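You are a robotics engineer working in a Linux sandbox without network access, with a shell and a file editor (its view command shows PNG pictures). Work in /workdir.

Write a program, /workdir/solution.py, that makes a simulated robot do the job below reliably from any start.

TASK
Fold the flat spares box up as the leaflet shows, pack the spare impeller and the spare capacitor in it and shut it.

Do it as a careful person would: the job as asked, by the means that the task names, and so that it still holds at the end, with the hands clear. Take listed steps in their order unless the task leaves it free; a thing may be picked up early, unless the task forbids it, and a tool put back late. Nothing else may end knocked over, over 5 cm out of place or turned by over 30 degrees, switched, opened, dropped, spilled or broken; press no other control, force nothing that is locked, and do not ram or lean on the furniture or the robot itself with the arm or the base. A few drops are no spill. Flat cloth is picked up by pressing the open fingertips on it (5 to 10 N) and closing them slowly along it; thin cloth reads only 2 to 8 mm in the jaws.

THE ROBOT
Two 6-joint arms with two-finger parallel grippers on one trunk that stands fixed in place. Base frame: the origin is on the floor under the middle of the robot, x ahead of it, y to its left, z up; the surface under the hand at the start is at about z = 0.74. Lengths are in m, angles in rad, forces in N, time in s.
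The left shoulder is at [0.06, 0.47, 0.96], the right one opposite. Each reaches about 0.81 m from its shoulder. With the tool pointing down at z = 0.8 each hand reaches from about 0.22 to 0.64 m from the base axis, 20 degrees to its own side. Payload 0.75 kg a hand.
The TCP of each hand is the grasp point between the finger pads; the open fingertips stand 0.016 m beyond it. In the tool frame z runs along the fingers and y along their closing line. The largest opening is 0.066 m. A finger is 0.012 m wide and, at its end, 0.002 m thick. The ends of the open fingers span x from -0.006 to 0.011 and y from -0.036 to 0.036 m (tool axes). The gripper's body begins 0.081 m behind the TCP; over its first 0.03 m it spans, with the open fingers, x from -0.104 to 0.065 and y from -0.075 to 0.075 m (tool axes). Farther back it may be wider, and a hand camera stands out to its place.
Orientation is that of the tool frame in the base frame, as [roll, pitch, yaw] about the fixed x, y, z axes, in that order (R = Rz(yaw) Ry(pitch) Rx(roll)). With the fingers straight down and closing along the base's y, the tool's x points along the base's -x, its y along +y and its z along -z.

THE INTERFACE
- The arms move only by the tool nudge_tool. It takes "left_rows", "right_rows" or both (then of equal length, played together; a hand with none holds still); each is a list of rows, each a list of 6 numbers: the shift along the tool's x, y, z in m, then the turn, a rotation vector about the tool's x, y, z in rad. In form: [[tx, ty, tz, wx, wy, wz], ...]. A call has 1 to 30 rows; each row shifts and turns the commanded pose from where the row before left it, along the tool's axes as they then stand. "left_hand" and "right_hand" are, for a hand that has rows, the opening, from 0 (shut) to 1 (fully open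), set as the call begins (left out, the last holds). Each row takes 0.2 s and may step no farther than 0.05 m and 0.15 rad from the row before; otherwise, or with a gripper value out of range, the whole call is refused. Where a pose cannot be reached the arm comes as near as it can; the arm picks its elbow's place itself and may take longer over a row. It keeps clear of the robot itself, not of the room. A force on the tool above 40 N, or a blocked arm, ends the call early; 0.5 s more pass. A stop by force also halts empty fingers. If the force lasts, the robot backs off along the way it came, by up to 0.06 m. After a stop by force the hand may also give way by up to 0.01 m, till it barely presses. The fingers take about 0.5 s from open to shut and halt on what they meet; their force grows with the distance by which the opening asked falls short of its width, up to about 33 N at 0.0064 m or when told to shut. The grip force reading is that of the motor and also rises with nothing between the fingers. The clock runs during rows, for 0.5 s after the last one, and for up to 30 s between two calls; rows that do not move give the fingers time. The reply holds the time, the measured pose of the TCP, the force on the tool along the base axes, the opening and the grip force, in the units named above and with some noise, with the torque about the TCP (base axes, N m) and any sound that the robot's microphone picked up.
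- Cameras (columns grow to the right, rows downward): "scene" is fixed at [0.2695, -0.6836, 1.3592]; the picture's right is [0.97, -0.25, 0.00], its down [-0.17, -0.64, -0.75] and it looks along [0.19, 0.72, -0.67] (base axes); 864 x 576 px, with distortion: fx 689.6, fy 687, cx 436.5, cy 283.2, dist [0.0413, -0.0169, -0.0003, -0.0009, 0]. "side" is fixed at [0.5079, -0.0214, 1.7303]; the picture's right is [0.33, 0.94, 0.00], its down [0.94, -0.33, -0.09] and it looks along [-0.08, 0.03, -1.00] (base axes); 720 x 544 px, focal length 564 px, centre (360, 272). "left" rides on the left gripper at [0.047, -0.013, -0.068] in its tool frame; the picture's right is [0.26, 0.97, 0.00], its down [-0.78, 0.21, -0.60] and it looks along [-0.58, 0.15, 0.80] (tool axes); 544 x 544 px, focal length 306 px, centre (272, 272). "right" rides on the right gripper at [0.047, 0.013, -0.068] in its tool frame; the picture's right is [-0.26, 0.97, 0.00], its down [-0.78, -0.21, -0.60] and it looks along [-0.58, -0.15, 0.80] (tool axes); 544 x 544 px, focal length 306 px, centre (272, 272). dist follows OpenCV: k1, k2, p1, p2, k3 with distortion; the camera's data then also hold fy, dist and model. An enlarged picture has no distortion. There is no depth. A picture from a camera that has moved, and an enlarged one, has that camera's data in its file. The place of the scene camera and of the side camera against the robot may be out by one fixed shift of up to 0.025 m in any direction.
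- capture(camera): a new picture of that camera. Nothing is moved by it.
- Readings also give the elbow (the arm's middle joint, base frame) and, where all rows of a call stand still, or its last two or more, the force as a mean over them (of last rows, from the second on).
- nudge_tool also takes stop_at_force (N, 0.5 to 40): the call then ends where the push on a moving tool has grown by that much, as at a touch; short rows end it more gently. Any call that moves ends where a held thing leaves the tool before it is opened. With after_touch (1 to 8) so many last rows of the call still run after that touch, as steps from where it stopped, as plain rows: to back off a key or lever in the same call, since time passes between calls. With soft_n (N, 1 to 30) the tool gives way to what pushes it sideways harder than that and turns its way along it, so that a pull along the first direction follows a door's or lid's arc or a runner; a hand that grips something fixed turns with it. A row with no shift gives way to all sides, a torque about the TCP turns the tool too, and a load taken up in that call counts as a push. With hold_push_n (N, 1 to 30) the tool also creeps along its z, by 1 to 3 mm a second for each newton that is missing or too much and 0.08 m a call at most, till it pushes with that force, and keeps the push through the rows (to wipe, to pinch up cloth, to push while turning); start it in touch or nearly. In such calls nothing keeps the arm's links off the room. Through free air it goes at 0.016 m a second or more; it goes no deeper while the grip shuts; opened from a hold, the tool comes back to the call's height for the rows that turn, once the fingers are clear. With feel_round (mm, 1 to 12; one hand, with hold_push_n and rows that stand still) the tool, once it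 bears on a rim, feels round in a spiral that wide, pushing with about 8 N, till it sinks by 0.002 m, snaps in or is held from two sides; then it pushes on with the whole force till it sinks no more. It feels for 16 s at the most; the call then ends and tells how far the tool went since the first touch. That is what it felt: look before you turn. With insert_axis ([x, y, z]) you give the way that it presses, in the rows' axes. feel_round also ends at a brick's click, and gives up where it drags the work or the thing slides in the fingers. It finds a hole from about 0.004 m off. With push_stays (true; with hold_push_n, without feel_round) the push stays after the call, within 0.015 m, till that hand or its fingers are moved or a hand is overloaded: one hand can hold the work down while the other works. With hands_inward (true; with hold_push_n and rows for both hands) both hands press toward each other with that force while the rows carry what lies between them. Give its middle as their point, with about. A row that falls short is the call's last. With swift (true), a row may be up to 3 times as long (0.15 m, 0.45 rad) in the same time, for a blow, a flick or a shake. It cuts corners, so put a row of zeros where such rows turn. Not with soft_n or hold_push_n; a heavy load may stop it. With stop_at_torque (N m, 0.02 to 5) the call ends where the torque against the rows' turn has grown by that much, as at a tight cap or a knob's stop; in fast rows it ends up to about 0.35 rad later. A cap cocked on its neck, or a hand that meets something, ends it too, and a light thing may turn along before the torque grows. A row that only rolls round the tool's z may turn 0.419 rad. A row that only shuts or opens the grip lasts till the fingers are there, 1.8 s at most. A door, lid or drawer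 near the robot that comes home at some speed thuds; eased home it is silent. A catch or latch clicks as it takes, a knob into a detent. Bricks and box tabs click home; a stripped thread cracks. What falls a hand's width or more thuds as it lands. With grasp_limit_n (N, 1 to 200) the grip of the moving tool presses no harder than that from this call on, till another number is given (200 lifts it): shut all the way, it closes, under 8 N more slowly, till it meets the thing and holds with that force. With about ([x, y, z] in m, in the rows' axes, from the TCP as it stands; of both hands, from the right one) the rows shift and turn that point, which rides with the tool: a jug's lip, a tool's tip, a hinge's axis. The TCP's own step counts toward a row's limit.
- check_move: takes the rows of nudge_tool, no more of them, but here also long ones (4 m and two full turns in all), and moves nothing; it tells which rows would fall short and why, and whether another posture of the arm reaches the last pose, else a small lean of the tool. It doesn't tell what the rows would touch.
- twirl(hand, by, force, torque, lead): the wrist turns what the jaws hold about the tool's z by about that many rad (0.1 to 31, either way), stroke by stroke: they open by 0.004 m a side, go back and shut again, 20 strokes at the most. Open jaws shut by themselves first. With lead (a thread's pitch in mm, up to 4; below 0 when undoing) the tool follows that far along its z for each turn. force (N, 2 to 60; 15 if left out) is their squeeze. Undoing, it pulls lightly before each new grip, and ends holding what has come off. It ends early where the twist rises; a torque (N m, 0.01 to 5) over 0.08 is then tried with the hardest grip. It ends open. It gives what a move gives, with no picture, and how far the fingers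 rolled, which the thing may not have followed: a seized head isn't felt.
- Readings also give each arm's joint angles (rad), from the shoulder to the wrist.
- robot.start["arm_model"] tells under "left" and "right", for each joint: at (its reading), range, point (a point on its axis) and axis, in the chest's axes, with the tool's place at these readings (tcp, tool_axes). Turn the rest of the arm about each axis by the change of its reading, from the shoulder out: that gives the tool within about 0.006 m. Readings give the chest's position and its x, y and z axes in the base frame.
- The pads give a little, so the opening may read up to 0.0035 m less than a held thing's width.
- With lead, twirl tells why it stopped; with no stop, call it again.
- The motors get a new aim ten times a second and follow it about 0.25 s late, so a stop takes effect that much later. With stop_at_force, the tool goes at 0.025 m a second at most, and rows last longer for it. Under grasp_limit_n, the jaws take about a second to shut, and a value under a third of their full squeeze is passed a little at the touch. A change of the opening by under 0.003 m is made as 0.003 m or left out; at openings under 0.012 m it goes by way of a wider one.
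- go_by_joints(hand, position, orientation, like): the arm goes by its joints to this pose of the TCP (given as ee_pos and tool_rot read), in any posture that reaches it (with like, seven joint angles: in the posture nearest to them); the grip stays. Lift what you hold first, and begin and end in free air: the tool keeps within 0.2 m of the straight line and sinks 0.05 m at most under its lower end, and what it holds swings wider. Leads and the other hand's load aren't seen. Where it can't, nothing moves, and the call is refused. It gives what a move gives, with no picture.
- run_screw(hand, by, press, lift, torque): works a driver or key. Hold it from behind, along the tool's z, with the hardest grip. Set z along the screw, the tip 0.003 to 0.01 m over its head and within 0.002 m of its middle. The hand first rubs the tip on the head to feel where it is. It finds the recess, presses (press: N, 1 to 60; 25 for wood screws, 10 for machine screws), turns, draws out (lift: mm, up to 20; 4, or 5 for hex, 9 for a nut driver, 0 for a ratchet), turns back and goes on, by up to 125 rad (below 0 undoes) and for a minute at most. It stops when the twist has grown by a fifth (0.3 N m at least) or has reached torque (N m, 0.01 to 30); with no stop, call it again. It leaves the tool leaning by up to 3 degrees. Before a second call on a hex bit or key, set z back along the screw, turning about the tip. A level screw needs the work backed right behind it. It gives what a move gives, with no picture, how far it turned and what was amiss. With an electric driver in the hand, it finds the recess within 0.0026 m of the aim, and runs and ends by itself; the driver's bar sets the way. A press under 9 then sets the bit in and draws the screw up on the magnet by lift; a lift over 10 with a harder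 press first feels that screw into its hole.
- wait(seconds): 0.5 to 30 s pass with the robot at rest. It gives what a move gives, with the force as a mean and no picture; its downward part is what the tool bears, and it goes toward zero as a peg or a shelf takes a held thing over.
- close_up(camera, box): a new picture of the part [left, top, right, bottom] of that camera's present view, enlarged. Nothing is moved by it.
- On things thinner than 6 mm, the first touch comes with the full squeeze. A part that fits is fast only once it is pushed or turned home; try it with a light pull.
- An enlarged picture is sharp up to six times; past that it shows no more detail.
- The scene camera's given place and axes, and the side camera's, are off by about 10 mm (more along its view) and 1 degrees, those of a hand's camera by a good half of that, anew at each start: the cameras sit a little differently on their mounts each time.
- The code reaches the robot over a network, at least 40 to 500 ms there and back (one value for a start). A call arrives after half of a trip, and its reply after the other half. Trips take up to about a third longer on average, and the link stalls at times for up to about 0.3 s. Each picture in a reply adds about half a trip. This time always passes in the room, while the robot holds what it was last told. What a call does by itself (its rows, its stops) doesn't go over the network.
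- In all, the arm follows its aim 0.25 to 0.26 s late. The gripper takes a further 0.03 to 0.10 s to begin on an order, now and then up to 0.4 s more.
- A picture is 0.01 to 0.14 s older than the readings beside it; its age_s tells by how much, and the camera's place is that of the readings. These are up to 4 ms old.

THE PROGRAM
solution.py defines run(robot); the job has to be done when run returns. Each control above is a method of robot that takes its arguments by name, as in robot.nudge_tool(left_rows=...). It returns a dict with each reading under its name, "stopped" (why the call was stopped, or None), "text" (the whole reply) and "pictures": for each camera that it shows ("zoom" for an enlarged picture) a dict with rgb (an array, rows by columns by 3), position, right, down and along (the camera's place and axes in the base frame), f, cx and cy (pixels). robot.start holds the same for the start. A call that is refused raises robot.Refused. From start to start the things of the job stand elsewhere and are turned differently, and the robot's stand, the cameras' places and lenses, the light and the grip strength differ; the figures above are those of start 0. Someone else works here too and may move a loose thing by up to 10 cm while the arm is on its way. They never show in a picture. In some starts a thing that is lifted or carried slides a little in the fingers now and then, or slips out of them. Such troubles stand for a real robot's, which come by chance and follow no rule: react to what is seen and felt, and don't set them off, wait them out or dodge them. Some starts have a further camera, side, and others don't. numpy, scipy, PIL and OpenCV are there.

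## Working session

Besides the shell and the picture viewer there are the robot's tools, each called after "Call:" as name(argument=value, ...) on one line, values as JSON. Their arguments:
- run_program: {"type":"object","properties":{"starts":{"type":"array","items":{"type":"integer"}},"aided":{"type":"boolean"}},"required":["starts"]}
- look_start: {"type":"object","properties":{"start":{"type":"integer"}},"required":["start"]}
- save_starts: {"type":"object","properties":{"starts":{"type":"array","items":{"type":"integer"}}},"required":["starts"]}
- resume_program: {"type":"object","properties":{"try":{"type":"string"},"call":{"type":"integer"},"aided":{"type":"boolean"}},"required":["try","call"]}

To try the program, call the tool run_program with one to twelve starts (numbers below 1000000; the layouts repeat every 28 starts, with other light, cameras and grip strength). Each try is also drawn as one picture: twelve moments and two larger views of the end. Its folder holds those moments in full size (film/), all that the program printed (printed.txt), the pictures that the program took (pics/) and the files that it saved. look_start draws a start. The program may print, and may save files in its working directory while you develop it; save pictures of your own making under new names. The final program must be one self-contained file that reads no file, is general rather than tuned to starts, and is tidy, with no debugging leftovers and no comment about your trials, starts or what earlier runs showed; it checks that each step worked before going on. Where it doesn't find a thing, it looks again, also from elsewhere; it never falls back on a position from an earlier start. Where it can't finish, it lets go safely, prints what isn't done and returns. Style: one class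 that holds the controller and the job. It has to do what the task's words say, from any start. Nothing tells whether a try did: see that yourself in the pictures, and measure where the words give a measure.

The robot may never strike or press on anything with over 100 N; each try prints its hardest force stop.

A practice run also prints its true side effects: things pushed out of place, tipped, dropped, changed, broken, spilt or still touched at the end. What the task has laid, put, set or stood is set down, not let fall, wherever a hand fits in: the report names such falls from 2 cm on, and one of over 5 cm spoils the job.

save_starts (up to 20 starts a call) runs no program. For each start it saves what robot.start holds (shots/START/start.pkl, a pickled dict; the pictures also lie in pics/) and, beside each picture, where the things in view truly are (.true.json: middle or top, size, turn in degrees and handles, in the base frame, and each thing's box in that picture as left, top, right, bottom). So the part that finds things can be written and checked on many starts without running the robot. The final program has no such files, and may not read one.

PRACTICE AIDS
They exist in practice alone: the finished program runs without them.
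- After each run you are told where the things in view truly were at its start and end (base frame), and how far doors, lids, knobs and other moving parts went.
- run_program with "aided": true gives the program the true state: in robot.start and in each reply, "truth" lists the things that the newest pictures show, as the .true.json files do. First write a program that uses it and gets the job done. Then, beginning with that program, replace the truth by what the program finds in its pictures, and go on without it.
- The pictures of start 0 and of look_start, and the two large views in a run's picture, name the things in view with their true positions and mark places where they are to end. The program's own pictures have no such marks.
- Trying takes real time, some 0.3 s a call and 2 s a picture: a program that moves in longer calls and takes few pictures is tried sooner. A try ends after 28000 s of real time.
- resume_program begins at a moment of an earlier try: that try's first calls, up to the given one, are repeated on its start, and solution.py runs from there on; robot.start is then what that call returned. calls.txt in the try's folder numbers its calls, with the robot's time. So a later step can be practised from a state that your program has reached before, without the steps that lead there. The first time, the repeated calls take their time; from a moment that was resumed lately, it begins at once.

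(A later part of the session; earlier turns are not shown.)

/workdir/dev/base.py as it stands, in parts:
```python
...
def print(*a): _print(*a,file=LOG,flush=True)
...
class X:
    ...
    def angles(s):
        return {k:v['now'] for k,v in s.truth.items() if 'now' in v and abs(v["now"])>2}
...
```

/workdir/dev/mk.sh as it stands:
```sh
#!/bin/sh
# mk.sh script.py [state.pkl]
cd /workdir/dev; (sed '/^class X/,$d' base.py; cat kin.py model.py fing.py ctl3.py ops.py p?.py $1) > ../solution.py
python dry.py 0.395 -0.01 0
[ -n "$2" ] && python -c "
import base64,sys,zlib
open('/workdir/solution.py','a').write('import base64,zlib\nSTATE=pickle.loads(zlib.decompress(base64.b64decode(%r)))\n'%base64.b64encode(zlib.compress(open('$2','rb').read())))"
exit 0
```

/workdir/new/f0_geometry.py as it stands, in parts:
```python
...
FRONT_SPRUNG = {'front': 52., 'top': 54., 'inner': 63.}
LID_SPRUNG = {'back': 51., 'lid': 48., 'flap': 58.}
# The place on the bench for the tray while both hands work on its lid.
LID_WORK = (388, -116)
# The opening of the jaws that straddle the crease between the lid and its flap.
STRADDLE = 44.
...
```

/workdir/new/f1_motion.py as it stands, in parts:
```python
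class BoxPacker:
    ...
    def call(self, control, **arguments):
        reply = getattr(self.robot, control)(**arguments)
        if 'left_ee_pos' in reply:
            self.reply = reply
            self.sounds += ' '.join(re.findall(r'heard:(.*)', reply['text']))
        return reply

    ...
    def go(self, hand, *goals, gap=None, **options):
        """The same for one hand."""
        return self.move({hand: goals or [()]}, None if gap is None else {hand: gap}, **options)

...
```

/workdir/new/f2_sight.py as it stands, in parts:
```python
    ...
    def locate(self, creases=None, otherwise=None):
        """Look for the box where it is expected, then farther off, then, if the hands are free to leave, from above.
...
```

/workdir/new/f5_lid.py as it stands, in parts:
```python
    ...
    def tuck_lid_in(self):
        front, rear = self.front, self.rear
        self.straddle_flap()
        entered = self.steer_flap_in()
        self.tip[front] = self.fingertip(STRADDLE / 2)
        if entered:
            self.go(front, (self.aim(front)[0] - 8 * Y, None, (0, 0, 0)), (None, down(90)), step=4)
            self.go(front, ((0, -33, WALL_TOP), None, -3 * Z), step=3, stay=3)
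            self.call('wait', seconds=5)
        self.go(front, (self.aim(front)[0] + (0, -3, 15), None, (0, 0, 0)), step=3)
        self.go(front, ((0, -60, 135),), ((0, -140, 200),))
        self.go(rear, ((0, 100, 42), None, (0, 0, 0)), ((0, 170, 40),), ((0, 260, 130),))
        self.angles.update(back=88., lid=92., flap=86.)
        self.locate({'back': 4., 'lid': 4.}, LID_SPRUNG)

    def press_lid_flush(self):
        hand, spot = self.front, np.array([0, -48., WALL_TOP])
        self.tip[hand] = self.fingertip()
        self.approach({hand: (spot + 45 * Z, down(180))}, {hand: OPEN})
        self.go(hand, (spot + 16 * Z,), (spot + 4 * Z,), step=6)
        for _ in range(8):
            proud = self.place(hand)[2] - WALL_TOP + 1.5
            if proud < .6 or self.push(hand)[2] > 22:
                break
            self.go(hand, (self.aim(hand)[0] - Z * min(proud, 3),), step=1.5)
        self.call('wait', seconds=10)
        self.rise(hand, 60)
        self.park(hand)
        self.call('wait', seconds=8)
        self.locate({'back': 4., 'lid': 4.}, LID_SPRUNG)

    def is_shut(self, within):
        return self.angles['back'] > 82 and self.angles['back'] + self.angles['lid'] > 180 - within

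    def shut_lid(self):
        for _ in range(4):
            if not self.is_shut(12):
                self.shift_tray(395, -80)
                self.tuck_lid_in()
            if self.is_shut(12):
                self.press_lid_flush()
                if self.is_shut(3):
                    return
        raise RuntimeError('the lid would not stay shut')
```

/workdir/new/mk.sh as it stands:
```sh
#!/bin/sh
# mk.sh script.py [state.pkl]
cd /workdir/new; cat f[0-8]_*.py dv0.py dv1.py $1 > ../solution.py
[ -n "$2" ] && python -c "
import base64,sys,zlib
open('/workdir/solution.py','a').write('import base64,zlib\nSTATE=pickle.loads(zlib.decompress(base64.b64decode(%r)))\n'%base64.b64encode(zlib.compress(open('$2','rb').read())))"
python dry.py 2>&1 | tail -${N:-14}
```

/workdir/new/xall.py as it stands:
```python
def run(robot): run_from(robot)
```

```bash
cd /workdir/new; python - <<'E'
p='f5_lid.py'
s=open(p).read()
s=s.replace("""        self.go(rear, ((0, 100, 42), None, (0, 0, 0)), ((0, 170, 40),), ((0, 260, 130),))
        self.angles.update(back=88., lid=92., flap=86.)
        self.locate({'back': 4., 'lid': 4.}, LID_SPRUNG)
""","""        self.go(rear, ((0, 100, 42), None, (0, 0, 0)), ((0, 170, 40),), ((0, 260, 130),))
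        self.measure_lid()
""")
s=s.replace("""        self.call('wait', seconds=8)
        self.locate({'back': 4., 'lid': 4.}, LID_SPRUNG)

    def is_shut""","""        self.call('wait', seconds=8)
        self.measure_lid()

    def measure_lid(self):
        \"\"\"Fit the views afresh with a square, shut box and with one whose lid has sprung open.\"\"\"
        self.angles = {**dict.fromkeys(self.angles, 89.6), **LID_SHUT}
        self.locate({'back': 4., 'lid': 4.}, LID_SPRUNG)

    def is_shut""")
s=s.replace("if self.is_shut(3):","if self.is_shut(4):")
open(p,'w').write(s)
p='f0_geometry.py'
s=open(p).read()
s=s.replace("""LID_SPRUNG = {'back': 51., 'lid': 48., 'flap': 58.}
""","""LID_SPRUNG = {'back': 51., 'lid': 48., 'flap': 58.}
# Those of the shut lid.
LID_SHUT = {'back': 88., 'lid': 92., 'flap': 86.}
""")
open(p,'w').write(s)
E
cat f4_tray.py
```

```text
    # ------------------------------------------------------------------ folding the tray

    def place_blank(self, x, y, tolerance):
        """Drag the blank, with a fingertip of each hand on it, to where both hands reach all of it."""
        spots = {self.front: np.array([0., -100., CARD]), self.rear: np.array([0., 200., CARD])}
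        tools = {self.front: down(180, -20), self.rear: down(0, -20)}
        for tries in range(9):
            shift, angle = self.way_to(x, y)
            if max(np.linalg.norm(shift), 3 * abs(angle)) < tolerance + tries:
                return
            self.tip = {hand: self.fingertip(x=TIP_X[1]) for hand in HANDS}
            self.approach({hand: (spots[hand] + 70 * Z, tools[hand]) for hand in HANDS}, {hand: OPEN for hand in HANDS})
            shift, angle = self.way_to(x, y)
            self.move({hand: [(spots[hand] + 11 * Z, tools[hand])] for hand in HANDS}, {hand: 0 for hand in HANDS})
            self.move({hand: [(spots[hand], None, -10 * Z)] for hand in HANDS}, step=4)
            ways = {hand: [shift * k + turn(Z, angle * k) @ spots[hand] for k in (.25, .5, .75, 1)] for hand in HANDS}
            self.move({hand: [(place, None, 7 * unit(way[-1] - spots[hand]) - 14 * Z) for place in way]
                       for hand, way in ways.items()}, step=8)
            self.move({hand: [(way[-1] + 6 * Z, None, (0, 0, 0)), (way[-1] + 70 * Z,)] for hand, way in ways.items()},
                      {hand: 0 for hand in HANDS})
            self.expect(shift, angle)
            self.locate()
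        raise RuntimeError('the blank could not be slid into reach')

    def grip_ear_edges(self, side, lean, gap):
        """Take a flat back ear by its long edges: one fingertip outside it, the other in the slit beside it."""
        hand, out, upright = self.rear, side * X, down(0, lean)

        def at(outside, z, roll=8., force=None):
            return out * (EAR_EDGE + outside) + (0, 100, z), turn(side * Y, roll) @ upright, force

        self.tip[hand] = self.fingertip(side * gap / 2, TIP_X[1])
        self.approach({hand: at(6, 70)[:2]}, {hand: gap})
        self.go(hand, at(6, 20))
        self.go(hand, at(6, 8), at(6, 0, force=-2 * Z), step=4)
        z = self.place(hand)[2]
        self.go(hand, at(5, z + .4, force=(0, 0, 0)), at(-3, z + .4), at(-5, z - .5), step=2)
        outside = self.place(hand) @ out - EAR_EDGE
        self.go(hand, at(outside - 1, z, 8, -2 * out - 3 * Z),
                *[at(outside - 2, z, roll, -2 * out - 8.5 * Z) for roll in (6, 4, 2, 0, -1)], stay=2)
        if self.place(hand)[2] < z + 2.5:
            self.go(hand, at(outside - 1, z, 0, -8.5 * Z), gap=0, stay=3)
            if 37 < self.gap(hand) < 43:
                self.tip[hand] = self.fingertip(-side * 21., TIP_X[1])
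                return True
        self.rise(hand, 70, gap=52)
        self.locate()
        return False

    def start_side(self, side, lean, gap, place, next_place):
        """Crease a side wall by its ear far enough to get a finger under it, and slide the blank on."""
        hand = self.rear
        for attempt in self.tries(('side', side), 15, 12):
            self.place_blank(*place, 14)
            foreshortening = .11 * self.angles.get(('side', side), 0.)
            if not self.grip_ear_edges(side, lean, gap - foreshortening + (0, -.4, .4, -.8)[attempt % 4]):
                continue
            tip, rotation = self.aim(hand)
            hinge = np.array([tip[0] - 3.9 * side, 0, CARD / 2])
            if self.go(hand, *[(hinge + turn(-side * Y, a) @ (tip + 2 * Z - hinge) + Z * min(a, 10) / 5,
                                turn(-side * Y, a) @ (rotation if a < 3 else down(0, -10)), (0, 0, 0))
                               for a in np.linspace(0, 52, 11)], stay=1):
                self.carry(hand, *next_place)
            tip = self.aim(hand)[0]
            self.go(hand, (), (tip + 8 * Z,), (tip + (-5 * side, 0, 30),), (tip + (-5 * side, 0, 70),), gap=52)
            self.angles['side', side] = 22.
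            self.locate({('side', side): 10.})

    def overfold(self, hand, hinge, out, upright, width, angle, rolling=0.):
        """Push a raised flap over to this angle and hold it there: it springs back by two fifths."""
        self.tip[hand] = self.fingertip(round(upright[:, 1] @ out) * OPEN / 2, TIP_X[int(upright[2, 0] > 0 or rolling > 0)])
        size = width / 47.5

        def at(outside, z, roll=0.):
            return hinge + out * outside * size + Z * z * size, turn(np.cross(out, Z), roll * rolling) @ upright

        def missing():
            offset = self.place(hand) - hinge
            return offset[2] - CARD + offset @ out * np.tan(np.radians(180 - angle))

        outside = hinge + out * (width + 6)
        self.swing({hand: (outside + 85 * Z, upright)}, {hand: OPEN})
        self.go(hand, (outside + 30 * Z,), (outside + 6 * Z,))
        self.go(hand, at(44, 6), at(39, 14), at(32, 22, 2), at(23, 28, 4), at(12, 30, 6), at(0, 30, 8),
                at(-22, 31, 10), at(-31, 27, 10), at(-35, 21, 10), at(-38, 18, 10), step=6, stay=1)
        for _ in range(7):
            if missing() < .5:
                break
            self.go(hand, (None, None, self.force[hand] - Z * min(1 + 2 * missing(), 24 - self.push(hand)[2], 7)), stay=6)
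        self.call('wait', seconds=4)
        self.go(hand, (*at(-30, 28, 8), (0, 0, 0)), at(-22, 36, 4), at(-5, 55), (hinge + 80 * Z,), step=12)

    def fold_side(self, side):
        """Fold a side wall, whose crease has been started, right over onto the bottom, so that it stays upright."""
        wall, ears = ('side', side), (('front ear', side), ('back ear', side))
        for more in self.tries(wall, 83, 4):
            self.overfold(self.rear, np.array([side * SIDE_X, 55, 0]), side * X, down(0, -20),
                          SIDE_EDGE - SIDE_X, 158 + 2 * more, rolling=1.)
            self.angles.update({wall: 91., **dict.fromkeys(ears, -28.)})
            self.locate({wall: 6., **dict.fromkeys(ears, 10.)}, {wall: 20., **dict.fromkeys(ears, 0.)})

    def fold_sides(self):
        if not self.angles:
            self.place_blank(382, 0, 10)
        self.start_side(FAR, -22, 42., (380, 0), (430, 0))
        self.start_side(NEAR, -10, 42.5, (426, 0), (372, -20))
        self.place_blank(376, -18, 14)
        self.park(self.rear)
        self.hold_down(self.front, (0, -50), down(0, 30), 20)
        self.locate()
        for side in (NEAR, FAR):
            self.fold_side(side)
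        self.rise(self.front)
        self.locate({name: 6. for name in self.angles})

    def fold_ear(self, hand, name, side, end):
        """Pinch an ear from above and twist it well past square. end is -1 at the front and 1 at the back."""
        hinge = np.array([side * SIDE_X, end * EAR_Y, 35.])
        self.tip[hand] = self.fingertip()

        def at(angle, upright, above=0.):
            twist = turn(Z, side * end * angle)
            return hinge + twist @ Y * end * 36 + above * Z, twist @ upright

        def roll_needed(upright):
            first = last = self.solve(hand, *at(start, upright))
            for angle in range(0, 161, 20):
                last = self.solve(hand, *at(angle, upright), last)
            return max(abs(first[5]), abs(last[5]))

        start = max(self.angles.get(name, 0.), -21.)
        upright = min((down(0), down(180)), key=roll_needed)
        while start < -10 and abs(self.solve(hand, *at(start, upright))[5]) > 2.93:
            start += 2
        self.swing({hand: at(start, upright, 50)}, {hand: 48})
        self.go(hand, at(start, upright))
        self.go(hand, gap=0, stay=3)
        done = self.holds_card(hand) and self.go(hand, *[at(a, upright) for a in np.linspace(start, 160, 24)[1:]], stay=1)
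        if done:
            self.call('wait', seconds=2.5)
            done = self.holds_card(hand) and self.go(hand, *[at(a, upright) for a in np.linspace(160, 92, 10)[1:]])
        place = self.aim(hand)[0]
        self.go(hand, (), (place + 3 * Z,), (place + 25 * Z,), (place + 55 * Z,), gap=26)
        self.angles[name] = 89. if done else start + 30
        self.locate({name: 6. if done else 30.})

    def fold_ears(self, hand, end):
        for side in (NEAR, FAR):
            name = ('front ear' if end < 0 else 'back ear', side)
            for _ in self.tries(name, 78, 4):
                self.fold_ear(hand, name, side, end)

    def fold_front_ears(self):
        self.hold_down(self.rear, (0, 170), down(0, -15), 8)
        self.fold_ears(self.front, -1)
        self.rise(self.rear)
        self.locate()

    def raise_front(self):
        """Lift the blank by a side wall, slide a finger under the front wall's edge and crease that wall upward."""
        hand, holder = self.front, self.rear
        self.tip[holder], self.tip[hand] = self.fingertip(), self.fingertip(-28.)
        wall, upright = np.array([-SIDE_X, 40., 28.]), down(0, -20)
        under, fork = np.array([0., -156., 14.]), turn(X, 52) @ down(90)
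        self.approach({holder: (wall + 55 * Z, upright), hand: (under + (0, -50, 25), fork)}, {holder: 44, hand: 56})
        self.go(holder, (wall, upright))
        self.go(holder, gap=0, stay=3)
        lifted = self.holds_card(holder) and self.move(
            {holder: [(wall + (18, 0, 62), turn(Y, 18) @ upright)], hand: [(under - 45 * Y, fork)]}, step=10)
        if not (lifted and self.go(hand, (under,), step=10) and self.holds_card(holder)):
            self.go(hand, (under + (0, -50, 25),))
            self.rise(holder, 60, gap=44)
            self.locate()
            return
        self.go(holder, (wall, upright), step=10)
        self.go(holder, (), (wall + 5 * Z,), (wall + 60 * Z,), (wall + (60, 30, 80),), gap=40)
        self.hold_down(holder, (0, 30), down(180, 38), 14, look=False)

        def at(angle, radius=76.):
            return np.array([0, FRONT_Y - 1.5, CARD / 2]) + turn(X, -angle) @ Y * -radius, fork

        self.go(hand, *[at(a) for a in (20, 30, 40, 50)], *[at(a, 72) for a in (60, 70, 80, 90, 96)], step=8, stay=1)
        self.call('wait', seconds=5)
        self.go(hand, *[at(a, 72) for a in (80, 65, 50)], (at(50, 72)[0] - 40 * fork[:, 2],))
        self.angles.update(front=51., top=0., inner=0.)
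        self.locate({'front': 6., 'top': 3., 'inner': 3.}, {'front': 0.})
        if self.angles['front'] <= 30:
            self.rise(holder)

    def roll_inner_wall(self):
        """Roll the inner wall over the ears with one finger, till both walls lie between the jaws."""
        hand, gap = self.front, 50.
        self.tip[hand] = self.fingertip(gap / 2 + 1)

        def at(front, top, inner, radius, tilt, force=None):
            rotation, shift = fold({'front': front, 'top': top, 'inner': inner})['inner']
            return rotation @ (0, INNER_Y - radius, 0) + shift, turn(X, tilt) @ down(90), force

        self.go(hand, ((0, -175, 95), turn(X, 45) @ down(90)), ((0, -175, 70),), gap=gap)
        self.go(hand, *[at(f, 0, 0, 24, 45) for f in (48, 62, 76, 88)], step=8)
        self.go(hand, at(90, 12, 4, 24, 42, 7 * Y), at(90, 30, 4, 25, 40, 7 * Y - 3 * Z), at(90, 50, 4, 26, 36, 4 * Y - 5 * Z),
                at(89, 70, 4, 30, 32, Y - 6 * Z), at(89, 90, 4, 34, 26, -6 * Z), step=4)
        self.go(hand, at(89, 92, 20, 36, 18, -2 * Y - 6 * Z), at(89, 92, 40, 37, 8, -4 * Y - 4 * Z),
                at(89, 92, 52, 39, 2, -4 * Y - 3 * Z), step=4)
        self.tip[hand] = self.fingertip(18.)
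        self.go(hand, at(89, 92, 60, 38.5, 0, -4 * Y - Z), at(89, 92, 67, 38, 0, -4 * Y), gap=34, step=3)

    def gather_walls(self):
        """Catch walls that have sprung back: one finger stands the front wall up, the other folds the inner wall down."""
        hand = self.front
        for y, z, tilt, gap in ((-150, 90, 45, 50), (-130, 24, 45, 50), (-77, 24, 45, 50), (-77, 24, 14, 46),
                                (-77, 24, 3, 39), (-77, 19, 0, 33), (-78, 15, 0, 26)):
            self.tip[hand] = self.fingertip(-gap / 2)
            self.go(hand, ((0, y, z), turn(X, tilt) @ down(90)), gap=gap, step=7)

    def squeeze_walls(self):
        """Pinch the two walls together; easing the jaws between tries frees the tabs, which scrape the bottom."""
        hand, gap = self.front, self.gap(self.front)
        for _ in range(16):
            self.go(hand, ((0, FRONT_Y - 1 + gap / 2, 12.5), None, 2 * Z), gap=0, stay=7)
            gap = self.gap(hand)
            if not 9.5 < gap < 30:
                break
            self.go(hand, gap=gap + 7, stay=1)
        return 6 < gap <= 9.5

    def seat_tabs(self):
        """Slide the jaws lightly down the squeezed walls, which drags the tabs into their slots with a click."""
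        hand = self.front
        self.tip[hand] = self.fingertip()
        self.go(hand, ((0, -67.5, 12.5), None, (0, 0, 0)), gap=0, step=5, stay=2)
        self.rise(self.rear)
        self.park(self.rear)
        for _ in range(4):
            if 'click' in self.sounds or not self.squeeze_walls():
                break
            place = self.aim(hand)[0]
            self.go(hand, (None, None, -4 * Z), stay=2)
            self.go(hand, gap=0, stay=4, grasp_limit_n=3)
            self.go(hand, (place - 3 * Z, None, -6 * Z), step=1, stay=3)
            self.go(hand, (), (), (place + 2 * Z, None, (0, 0, 0)), gap=15, grasp_limit_n=200)
        self.expect((self.place(hand) - (0, WALL_Y, 0)) * Y, 0)
        self.go(hand, ((0, -80, 15), None, (0, 0, 0)), (), ((0, -80, 80),), gap=OPEN, step=12)
        self.angles.update(front=89.5, top=82., inner=98.)
        self.locate(otherwise=FRONT_SPRUNG)

    def press_tabs_home(self):
        hand, top = self.front, np.array([0, WALL_Y, WALL_TOP])
        self.tip[hand] = self.fingertip()
        self.approach({hand: (top + 40 * Z, down(180))}, {hand: OPEN})
        self.go(hand, (top + 9 * Z,))
        self.go(hand, (top, None, -3 * Z), step=3)
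        self.go(hand, (None, None, -14 * Z), stay=4)
        self.go(hand, (None, None, -24 * Z), stay=4)
        self.rise(hand, 40)
        self.angles.update(top=89.6, inner=89.6)

    def fold_front_wall(self):
        """A wall whose tabs are jammed beside their slots looks the same as one that has caught, so listen for the click."""
        for _ in self.tries('front', 30, 5):
            self.raise_front()
            self.sounds = ''
        for _ in range(4):
            if not self.is_busy(self.rear):
                self.hold_down(self.rear, (0, 30), down(180, 38), 14)
            (self.roll_inner_wall if self.angles['top'] < 20 else self.gather_walls)()
            self.seat_tabs()
            if self.angles['front'] > 80:
                self.press_tabs_home()
                if 'click' in self.sounds:
                    return
        raise RuntimeError('the tabs would not catch in their slots')
```

```bash
cd /workdir/new; cat f6_spares.py f7_job.py f9_run.py
```

```text
    # ------------------------------------------------------------------ the spares

    def bench_map(self, view, height):
        """A view laid on a level plane over the bench, one pixel to the mm, its rows along x."""
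        place, axes = self.camera(view)
        points = np.stack(np.meshgrid(*map(np.arange, *BENCH), [self.table + height], indexing='ij'), -1)[:, :, 0]
        return cv2.remap(cv2.GaussianBlur(view['rgb'].astype('f4'), (0, 0), .8),
                         project(view, (points - place) @ axes).astype('f4'), None, cv2.INTER_LINEAR)

    def dark_things(self, view, heights):
        """The outlines of the dark, colourless things that stand free and fill their footprint between two heights."""
        colours, upper = (self.bench_map(view, height) for height in heights)
        lights = colours.max(2), upper.max(2)
        seen = np.r_[lights[0][lights[0] > 0], 1.]
        level = np.median(seen[seen > .55 * np.percentile(seen, 90)])
        around = cv2.morphologyEx(cv2.blur(lights[0], (5, 5)), cv2.MORPH_CLOSE, np.ones((121, 121), 'u1'))
        for share in (.6, .52, .68):
            dark = [cv2.morphologyEx((light < share * np.clip(around, .8 * level, 1.2 * level)).astype('u1'),
                                     cv2.MORPH_CLOSE, np.ones((5, 5), 'u1')) for light in lights]
            labels = cv2.connectedComponents(cv2.morphologyEx(dark[0], cv2.MORPH_OPEN, np.ones((5, 5), 'u1')))[1]
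            solid = cv2.morphologyEx(dark[0] & dark[1], cv2.MORPH_OPEN, np.ones((3, 3), 'u1'))
            for contour in cv2.findContours(solid, cv2.RETR_LIST, cv2.CHAIN_APPROX_NONE)[0]:
                if not 300 < cv2.contourArea(contour) < 9000:
                    continue
                blob = cv2.drawContours(0 * solid, [contour], 0, 1, -1) > 0
                whole = labels == np.sort(labels[blob])[blob.sum() // 2]
                if whole.sum() < 1.6 * blob.sum() + 1200:
                    ring = (cv2.dilate(whole.astype('u1'), np.ones((13, 13), 'u1')) > 0) & ~whole
                    ratio = (np.median(colours[blob], 0) + 8) / (np.median(colours[ring], 0) + 8)
                    if ratio[0] < 1.1 * ratio[2] and ratio[0] < .72:
                        yield contour

    def brass_bush(self, view, near):
        """The pixel of the bench map, close to a given one, with the bright ring on the impeller's dark hub."""
        radii = np.hypot(*np.mgrid[-16:17, -16:17])
        ring, hub = (radii > 4) & (radii < 8), (radii > 10) & (radii < 16)
        match = cv2.filter2D(np.log(self.bench_map(view, 26.)[..., 0] + 20), -1, ring / ring.sum() - hub / hub.sum())
        rows, columns = np.indices(match.shape)
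        match[np.hypot(columns - near[0], rows - near[1]) > 18] = 0
        return np.unravel_index(match.argmax(), match.shape)[::-1] if match.max() > .3 else near

    def spot(self, view, name):
        """The place of a spare on the bench and the heading of its short side, or None if it is not seen."""
        spare = SPARES[name]
        for contour in self.dark_things(view, spare.heights):
            middle, reach = cv2.minEnclosingCircle(contour)
            on_bench = (np.abs(BENCH[0] + middle[::-1] - BENCH.mean(0)) < np.ptp(BENCH, axis=0) / 2 - BENCH_RIM).all()
            if on_bench and spare.areas[0] < cv2.contourArea(contour) < spare.areas[1] and -11 < reach - spare.radius < 6:
                centre, size, angle = cv2.minAreaRect(contour)
                middle = centre if name == 'capacitor' else self.brass_bush(view, middle)
                return np.r_[BENCH[0] + middle[::-1], self.table], 90 * (size[0] < size[1]) - angle
        return None

    @staticmethod
    def hand_for(place):
        return 'left' if place[1] > 0 else 'right'

    def stand_aside(self, *hands):
        """Bring the hands, by default both, up to their own sides, one after the other."""
        for hand in hands or HANDS:
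            if np.abs(self.joints[hand] - self.posture(*ASIDE)).max() > .01:
                self.swing_joints({hand: self.posture(*ASIDE)}, {hand: OPEN})

    def look_down(self, place, height, attempt):
        """A view from straight over a place on the bench, or as near as an arm gets; each attempt turns it anew."""
        hand = self.hand_for(place)
        if np.linalg.norm(self.aim(hand)[0][:2] - self.from_bench(place, np.eye(3))[0][:2]) > 130:
            self.stand_aside(hand)
        self.stand_aside(HANDS[hand == 'left'])
        side = 1 if hand == 'right' else -1
        outward = unit((place - SHOULDER * (1, side, 1)) * (X + Y))
        rotation = down(np.degrees(np.arctan2(outward[1], outward[0])) - 90 + side * (-35, 35, -70, 70)[attempt % 4], 20)
        self.tip[hand] = self.fingertip()
        above = place - rotation @ (-15, 0, height)
        for offset in sorted(range(-300, 200, 15), key=abs):
            goal = self.from_bench(above + offset * outward, rotation)
            if self.reaches(hand, *goal):
                self.swing({hand: goal}, {hand: OPEN})
                break
        return self.capture(hand)

    def bench_views(self, name):
        """Views from high over the bench, beginning where a spare was last seen, and now and then from the fixed cameras."""
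        first = 1 if name == 'impeller' else -1
        places = [self.last_seen[name]] * 2 if name in self.last_seen else []
        places += [np.array([x, y * side, self.table]) for x, y in LOOKOUTS for side in (first, -first)]
        for attempt, place in enumerate(places):
            yield self.look_down(place, 250, attempt)
            if attempt % 6 == 1:
                self.stand_aside()
                yield from (self.capture(camera) for camera in self.cameras if camera not in HANDS)

    def guesses(self, name):
        """Places where a spare may lie."""
        if name in self.last_seen:
            yield self.last_seen[name]
        for view in self.bench_views(name):
            found = self.spot(view, name)
            if found:
                yield found[0]

    def find(self, name):
        """The place and heading of a spare, measured from close over it."""
        for place in self.guesses(name):
            for attempt in range(4):
                found = self.spot(self.look_down(place, 150, attempt), name)
                if found and np.linalg.norm(found[0] - place) < 20:
                    self.last_seen[name] = found[0]
                    return found
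                place = found[0] if found else place
        raise RuntimeError(f'the {name} was not found')

    def in_tray(self, place):
        return (np.abs(self.from_bench(place, np.eye(3))[0][:2]) < (SIDE_X, BACK_Y)).all()

    def choose_grip(self, name, hand, place, heading):
        """The tool's rotation and the jaws' opening for a spare: upright if it can be, off the leaflet and the walls."""
        grips = [(heading + k * 90, 44 + 16 * (k % 2), 3 * (k % 2)) for k in range(4)]
        if name == 'impeller':
            grips = [(angle, 50, 0) for angle in range(0, 360, 30)]
        choices, walled = [], self.in_tray(place)
        for (angle, gap, cost), lean in product(grips, (0,) if walled else (0, -15, -28, -40, 15, 28, 40)):
            tip, rotation = self.from_bench(place + SPARES[name].depth * Z, down(angle, lean))
            if self.reaches(hand, tip, rotation) and self.reaches(hand, tip + 50 * Z, rotation):
                bracket = (place + down(angle, lean) @ (-104, 0, -97))[0]
                cost += abs(lean) / 10 + max(bracket - 630, 220 - bracket, 0) / 10 + abs(self.solve(hand, tip, rotation)[5]) / 3
                cost += walled * max(0, *(np.abs(tip) + np.abs(rotation) @ (17, gap / 2 + 20, 0))[:2] - (92, 68))
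                choices.append((cost, rotation, gap))
        if not choices:
            raise RuntimeError(f'the {name} lies out of reach')
        return min(choices, key=lambda choice: choice[0])[1:]

    def holds(self, hand, name):
        """Whether the jaws are on the spare; it is noted as being where the hand is."""
        self.last_seen[name] = (self.origin + self.axes @ self.place(hand)) * (X + Y) + self.table * Z
        return SPARES[name].widths[0] < self.gap(hand) < SPARES[name].widths[1]

    def let_go(self, hand):
        place = self.aim(hand)[0]
        self.go(hand, (place, None, (0, 0, 0)), gap=min(max(self.gap(hand) + 14, 40), OPEN), stay=2)
        self.go(hand, (place + 20 * Z,), (place * (X + Y) + Z * max(place[2] + 25, 90),))

    def pick(self, name, place, heading):
        """Grip a spare and lift it just off the bench. Returns the hand that has it, or None."""
        hand, depth = self.hand_for(place), SPARES[name].depth
        rotation, gap = self.choose_grip(name, hand, place, heading)
        spot = self.from_bench(place, rotation)[0]
        self.swing({hand: (spot + 75 * Z, rotation)}, {hand: gap})
        self.go(hand, (spot + 36 * Z,))
        self.go(hand, (spot + depth * Z,), step=3, stop_at_force=14)
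        if self.place(hand)[2] < depth + 5:
            self.go(hand, gap=0, stay=3)
            if self.holds(hand, name) and self.go(hand, (spot + (depth + 14) * Z,), step=5) and self.holds(hand, name):
                return hand
        self.let_go(hand)
        return None

    def convey(self, hand, goal, turns):
        """Carry what the hand holds level to a place, with the least of these turns that the arm can make."""
        place, rotation = self.aim(hand)
        for angle in sorted(turns, key=abs):
            parts = np.linspace(0, 1, 3 + int(max(abs(angle) / 20, np.linalg.norm(goal - place) / 40)))[1:]
            way = [(place + (goal - place) * (k, k, 0), turn(Z, angle * k) @ rotation) for k in parts]
            if all(self.reaches(hand, *pose) for pose in way):
                return self.go(hand, *way)
        return False

    def set_down(self, hand, name, floor):
        """Lower a spare onto a floor at this height and let go. Returns whether it was held to the last."""
        place = self.aim(hand)[0] * (X + Y) + (floor + SPARES[name].depth) * Z
        self.go(hand, (place + 10 * Z,), step=10)
        self.go(hand, (place, None, -2 * Z), step=2, stop_at_force=14)
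        held = self.holds(hand, name)
        self.let_go(hand)
        return held

    def clear_of_box(self, place, margin):
        offsets = edges(self.angles)[0] - self.from_bench(place, np.eye(3))[0]
        return np.hypot(offsets[:, 0], offsets[:, 1]).min() > margin

    def put_aside(self, hand, name):
        """Set the spare in the hand down at that hand's end of the bench."""
        places = [np.array([510., y if hand == 'left' else -y, self.table]) for y in (430, 460, 490, 520, 550)]
        place = next((place for place in places if self.clear_of_box(place, SPARES[name].radius + 50)), places[-1])
        arrived = self.convey(hand, self.from_bench(place, np.eye(3))[0], range(-150, 151, 30))
        return self.set_down(hand, name, 0.) and arrived

    def make_room(self):
        """Move the spares that lie where the blank will be worked on."""
        for name, spare in SPARES.items():
            for _ in range(6):
                place, heading = self.find(name)
                x, y, _ = self.handed @ place
                if not (-300 < y + spare.radius and y - spare.radius < 350 and x - spare.radius < 590):
                    if self.clear_of_box(place, spare.radius + 25):
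                        break
                hand = self.pick(name, place, heading)
                if hand and self.put_aside(hand, name):
                    break
            else:
                raise RuntimeError(f'the {name} could not be moved out of the way')
        self.stand_aside()

    def lies_at(self, slot):
        """Whether something other than card shows at this place in the tray."""
        place = self.origin + self.axes @ slot
        colours = self.bench_map(self.look_down(place, 150, 0), 18.) + 8
        warmth, (x, y) = np.log(colours[..., 0] / colours[..., 2]), (place[:2] - BENCH[0]).astype(int)
        card = np.percentile(warmth[x - 60:x + 60, y - 60:y + 60], 80)
        return np.percentile(warmth[x - 15:x + 16, y - 15:y + 16], 30) < card - CARD_STEP / 2

    def carry_in(self, hand, name, slot):
        """Bring the spare in the hand over the side wall to its slot, low as long as can be. Returns whether it got there."""
        spare, tip = SPARES[name], self.aim(hand)[0]

        def square_turns():
            closing = self.aim(hand)[1][:, 1]
            return 90 - np.degrees(np.arctan2(closing[1], closing[0])) + 180 * np.arange(-2, 2)

        if not self.in_tray(self.last_seen[name]):
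            other, side = HANDS[hand == 'left'], 1 if hand == self.front else -1
            self.swing({other: ((-270 * side, -30, 170), down(90 * side, -10))})
            self.locate()
            tip = side * (SIDE_X + spare.radius + 18) * X
            if not self.convey(hand, tip, square_turns()):
                return False
        return self.go(hand, (tip * (X + Y) + (WALL_TOP + 11 + spare.depth) * Z,)) and self.convey(hand, slot, square_turns())

    def pack(self, name, end):
        """Set a spare down in the open tray, toward this end of it."""
        slot = end * SPARES[name].slot * X
        for _ in range(8):
            place, heading = self.find(name)
            if name in self.laid and np.linalg.norm(self.from_bench(place, np.eye(3))[0] - slot) < 12:
                return
            self.laid.discard(name)
            hand = self.pick(name, place, heading)
            if not hand:
                continue
            if abs(self.aim(hand)[1][2, 0]) > .1:
                self.put_aside(hand, name)
            elif self.carry_in(hand, name, slot):
                if self.set_down(hand, name, CARD):
                    self.laid.add(name)
                    if self.lies_at(slot):
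                        return
            elif self.holds(hand, name):
                self.set_down(hand, name, 0.)
            else:
                self.let_go(hand)
        raise RuntimeError(f'the {name} could not be packed')

    def pack_spares(self):
        """With the lid turned away from the robot, each hand reaches the tray from its own side."""
        self.shift_tray(370, 0, -90)
        end = 1 if self.hand_for(self.last_seen['impeller']) == self.front else -1
        self.pack('impeller', end)
        self.pack('capacitor', -end)
        self.stand_aside()

    # ------------------------------------------------------------------ the job

    def withdraw(self):
        """Set down what a hand still holds, open both hands and take them up and away."""
        for hand in HANDS:
            self.restart(hand)
            if self.reply[hand + '_finger_force'] > 15 and self.gap(hand) > 12:
                self.go(hand, (self.aim(hand)[0] * (X + Y) + 5 * Z,), step=4, stop_at_force=10)
            self.let_go(hand)
        self.stand_aside()

    def persist(self, step):
        """Do a step; after trouble let go, look at the box afresh and take the step up again from where it stands."""
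        try:
            step()
        except (RuntimeError, self.robot.Refused):
            self.withdraw()
            self.locate(dict.fromkeys(self.angles, 10.))
            step()

    def run(self):
        steps = [('finding the blank', self.find_blank), ('making room for it', self.make_room),
                 ('folding the sides', self.fold_sides), ('folding the front ears', self.fold_front_ears),
                 ('folding the front wall', self.fold_front_wall), ('folding the back ears', self.fold_back_ears),
                 ('folding the wings and the flap', self.fold_wings_and_flap), ('raising the back wall', self.raise_back_wall),
                 ('packing the spares', self.pack_spares), ('shutting the lid', self.shut_lid)]
        try:
            while steps:
                self.persist(steps[0][1])
                steps.pop(0)
            self.stand_aside()
            print('The box is folded, packed and shut.')
        except (RuntimeError, self.robot.Refused) as trouble:
            print(f'Stopped: {trouble}. Not done: {", ".join(name for name, _ in steps)}.')
            with suppress(RuntimeError, self.robot.Refused):
                self.withdraw()


def run(robot):
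    BoxPacker(robot).run()
```

```bash
cd /workdir/new; ./mk.sh xall.py | tail -5; cat f[0-8]_*.py f9_run.py > ../solution.py; cd ..; python -c "import ast;ast.parse(open('solution.py').read());print('ok')"; python -m pyflakes solution.py 2>&1 | head; wc solution.py; grep -n "truth\|open(\|print(" solution.py; awk 'length>140' solution.py | wc -l; python - <<'E'
import re
s=open('/workdir/solution.py').read()
for n in set(re.findall(r'def (\w+)',s))|set(re.findall(r'\b([A-Z][A-Z_]{2,})\b',s)):
    if len(re.findall(r'\b'+n+r'\b',s))<2: print('once',n)
E
cp solution.py dev/clean_091.py
```

```text
   TEXT ['heard: click']
DONE shut_lid 834 cpu 1
The box is folded, packed and shut.
 
time 841
ok
python3.13: No module named pyflakes
 1678 11255 91057 solution.py
1670:            print('The box is folded, packed and shut.')
1672:            print(f'Stopped: {trouble}. Not done: {", ".join(name for name, _ in steps)}.')
2
once CHAIN_APPROX_NONE
once RETR_LIST
once __init__
```

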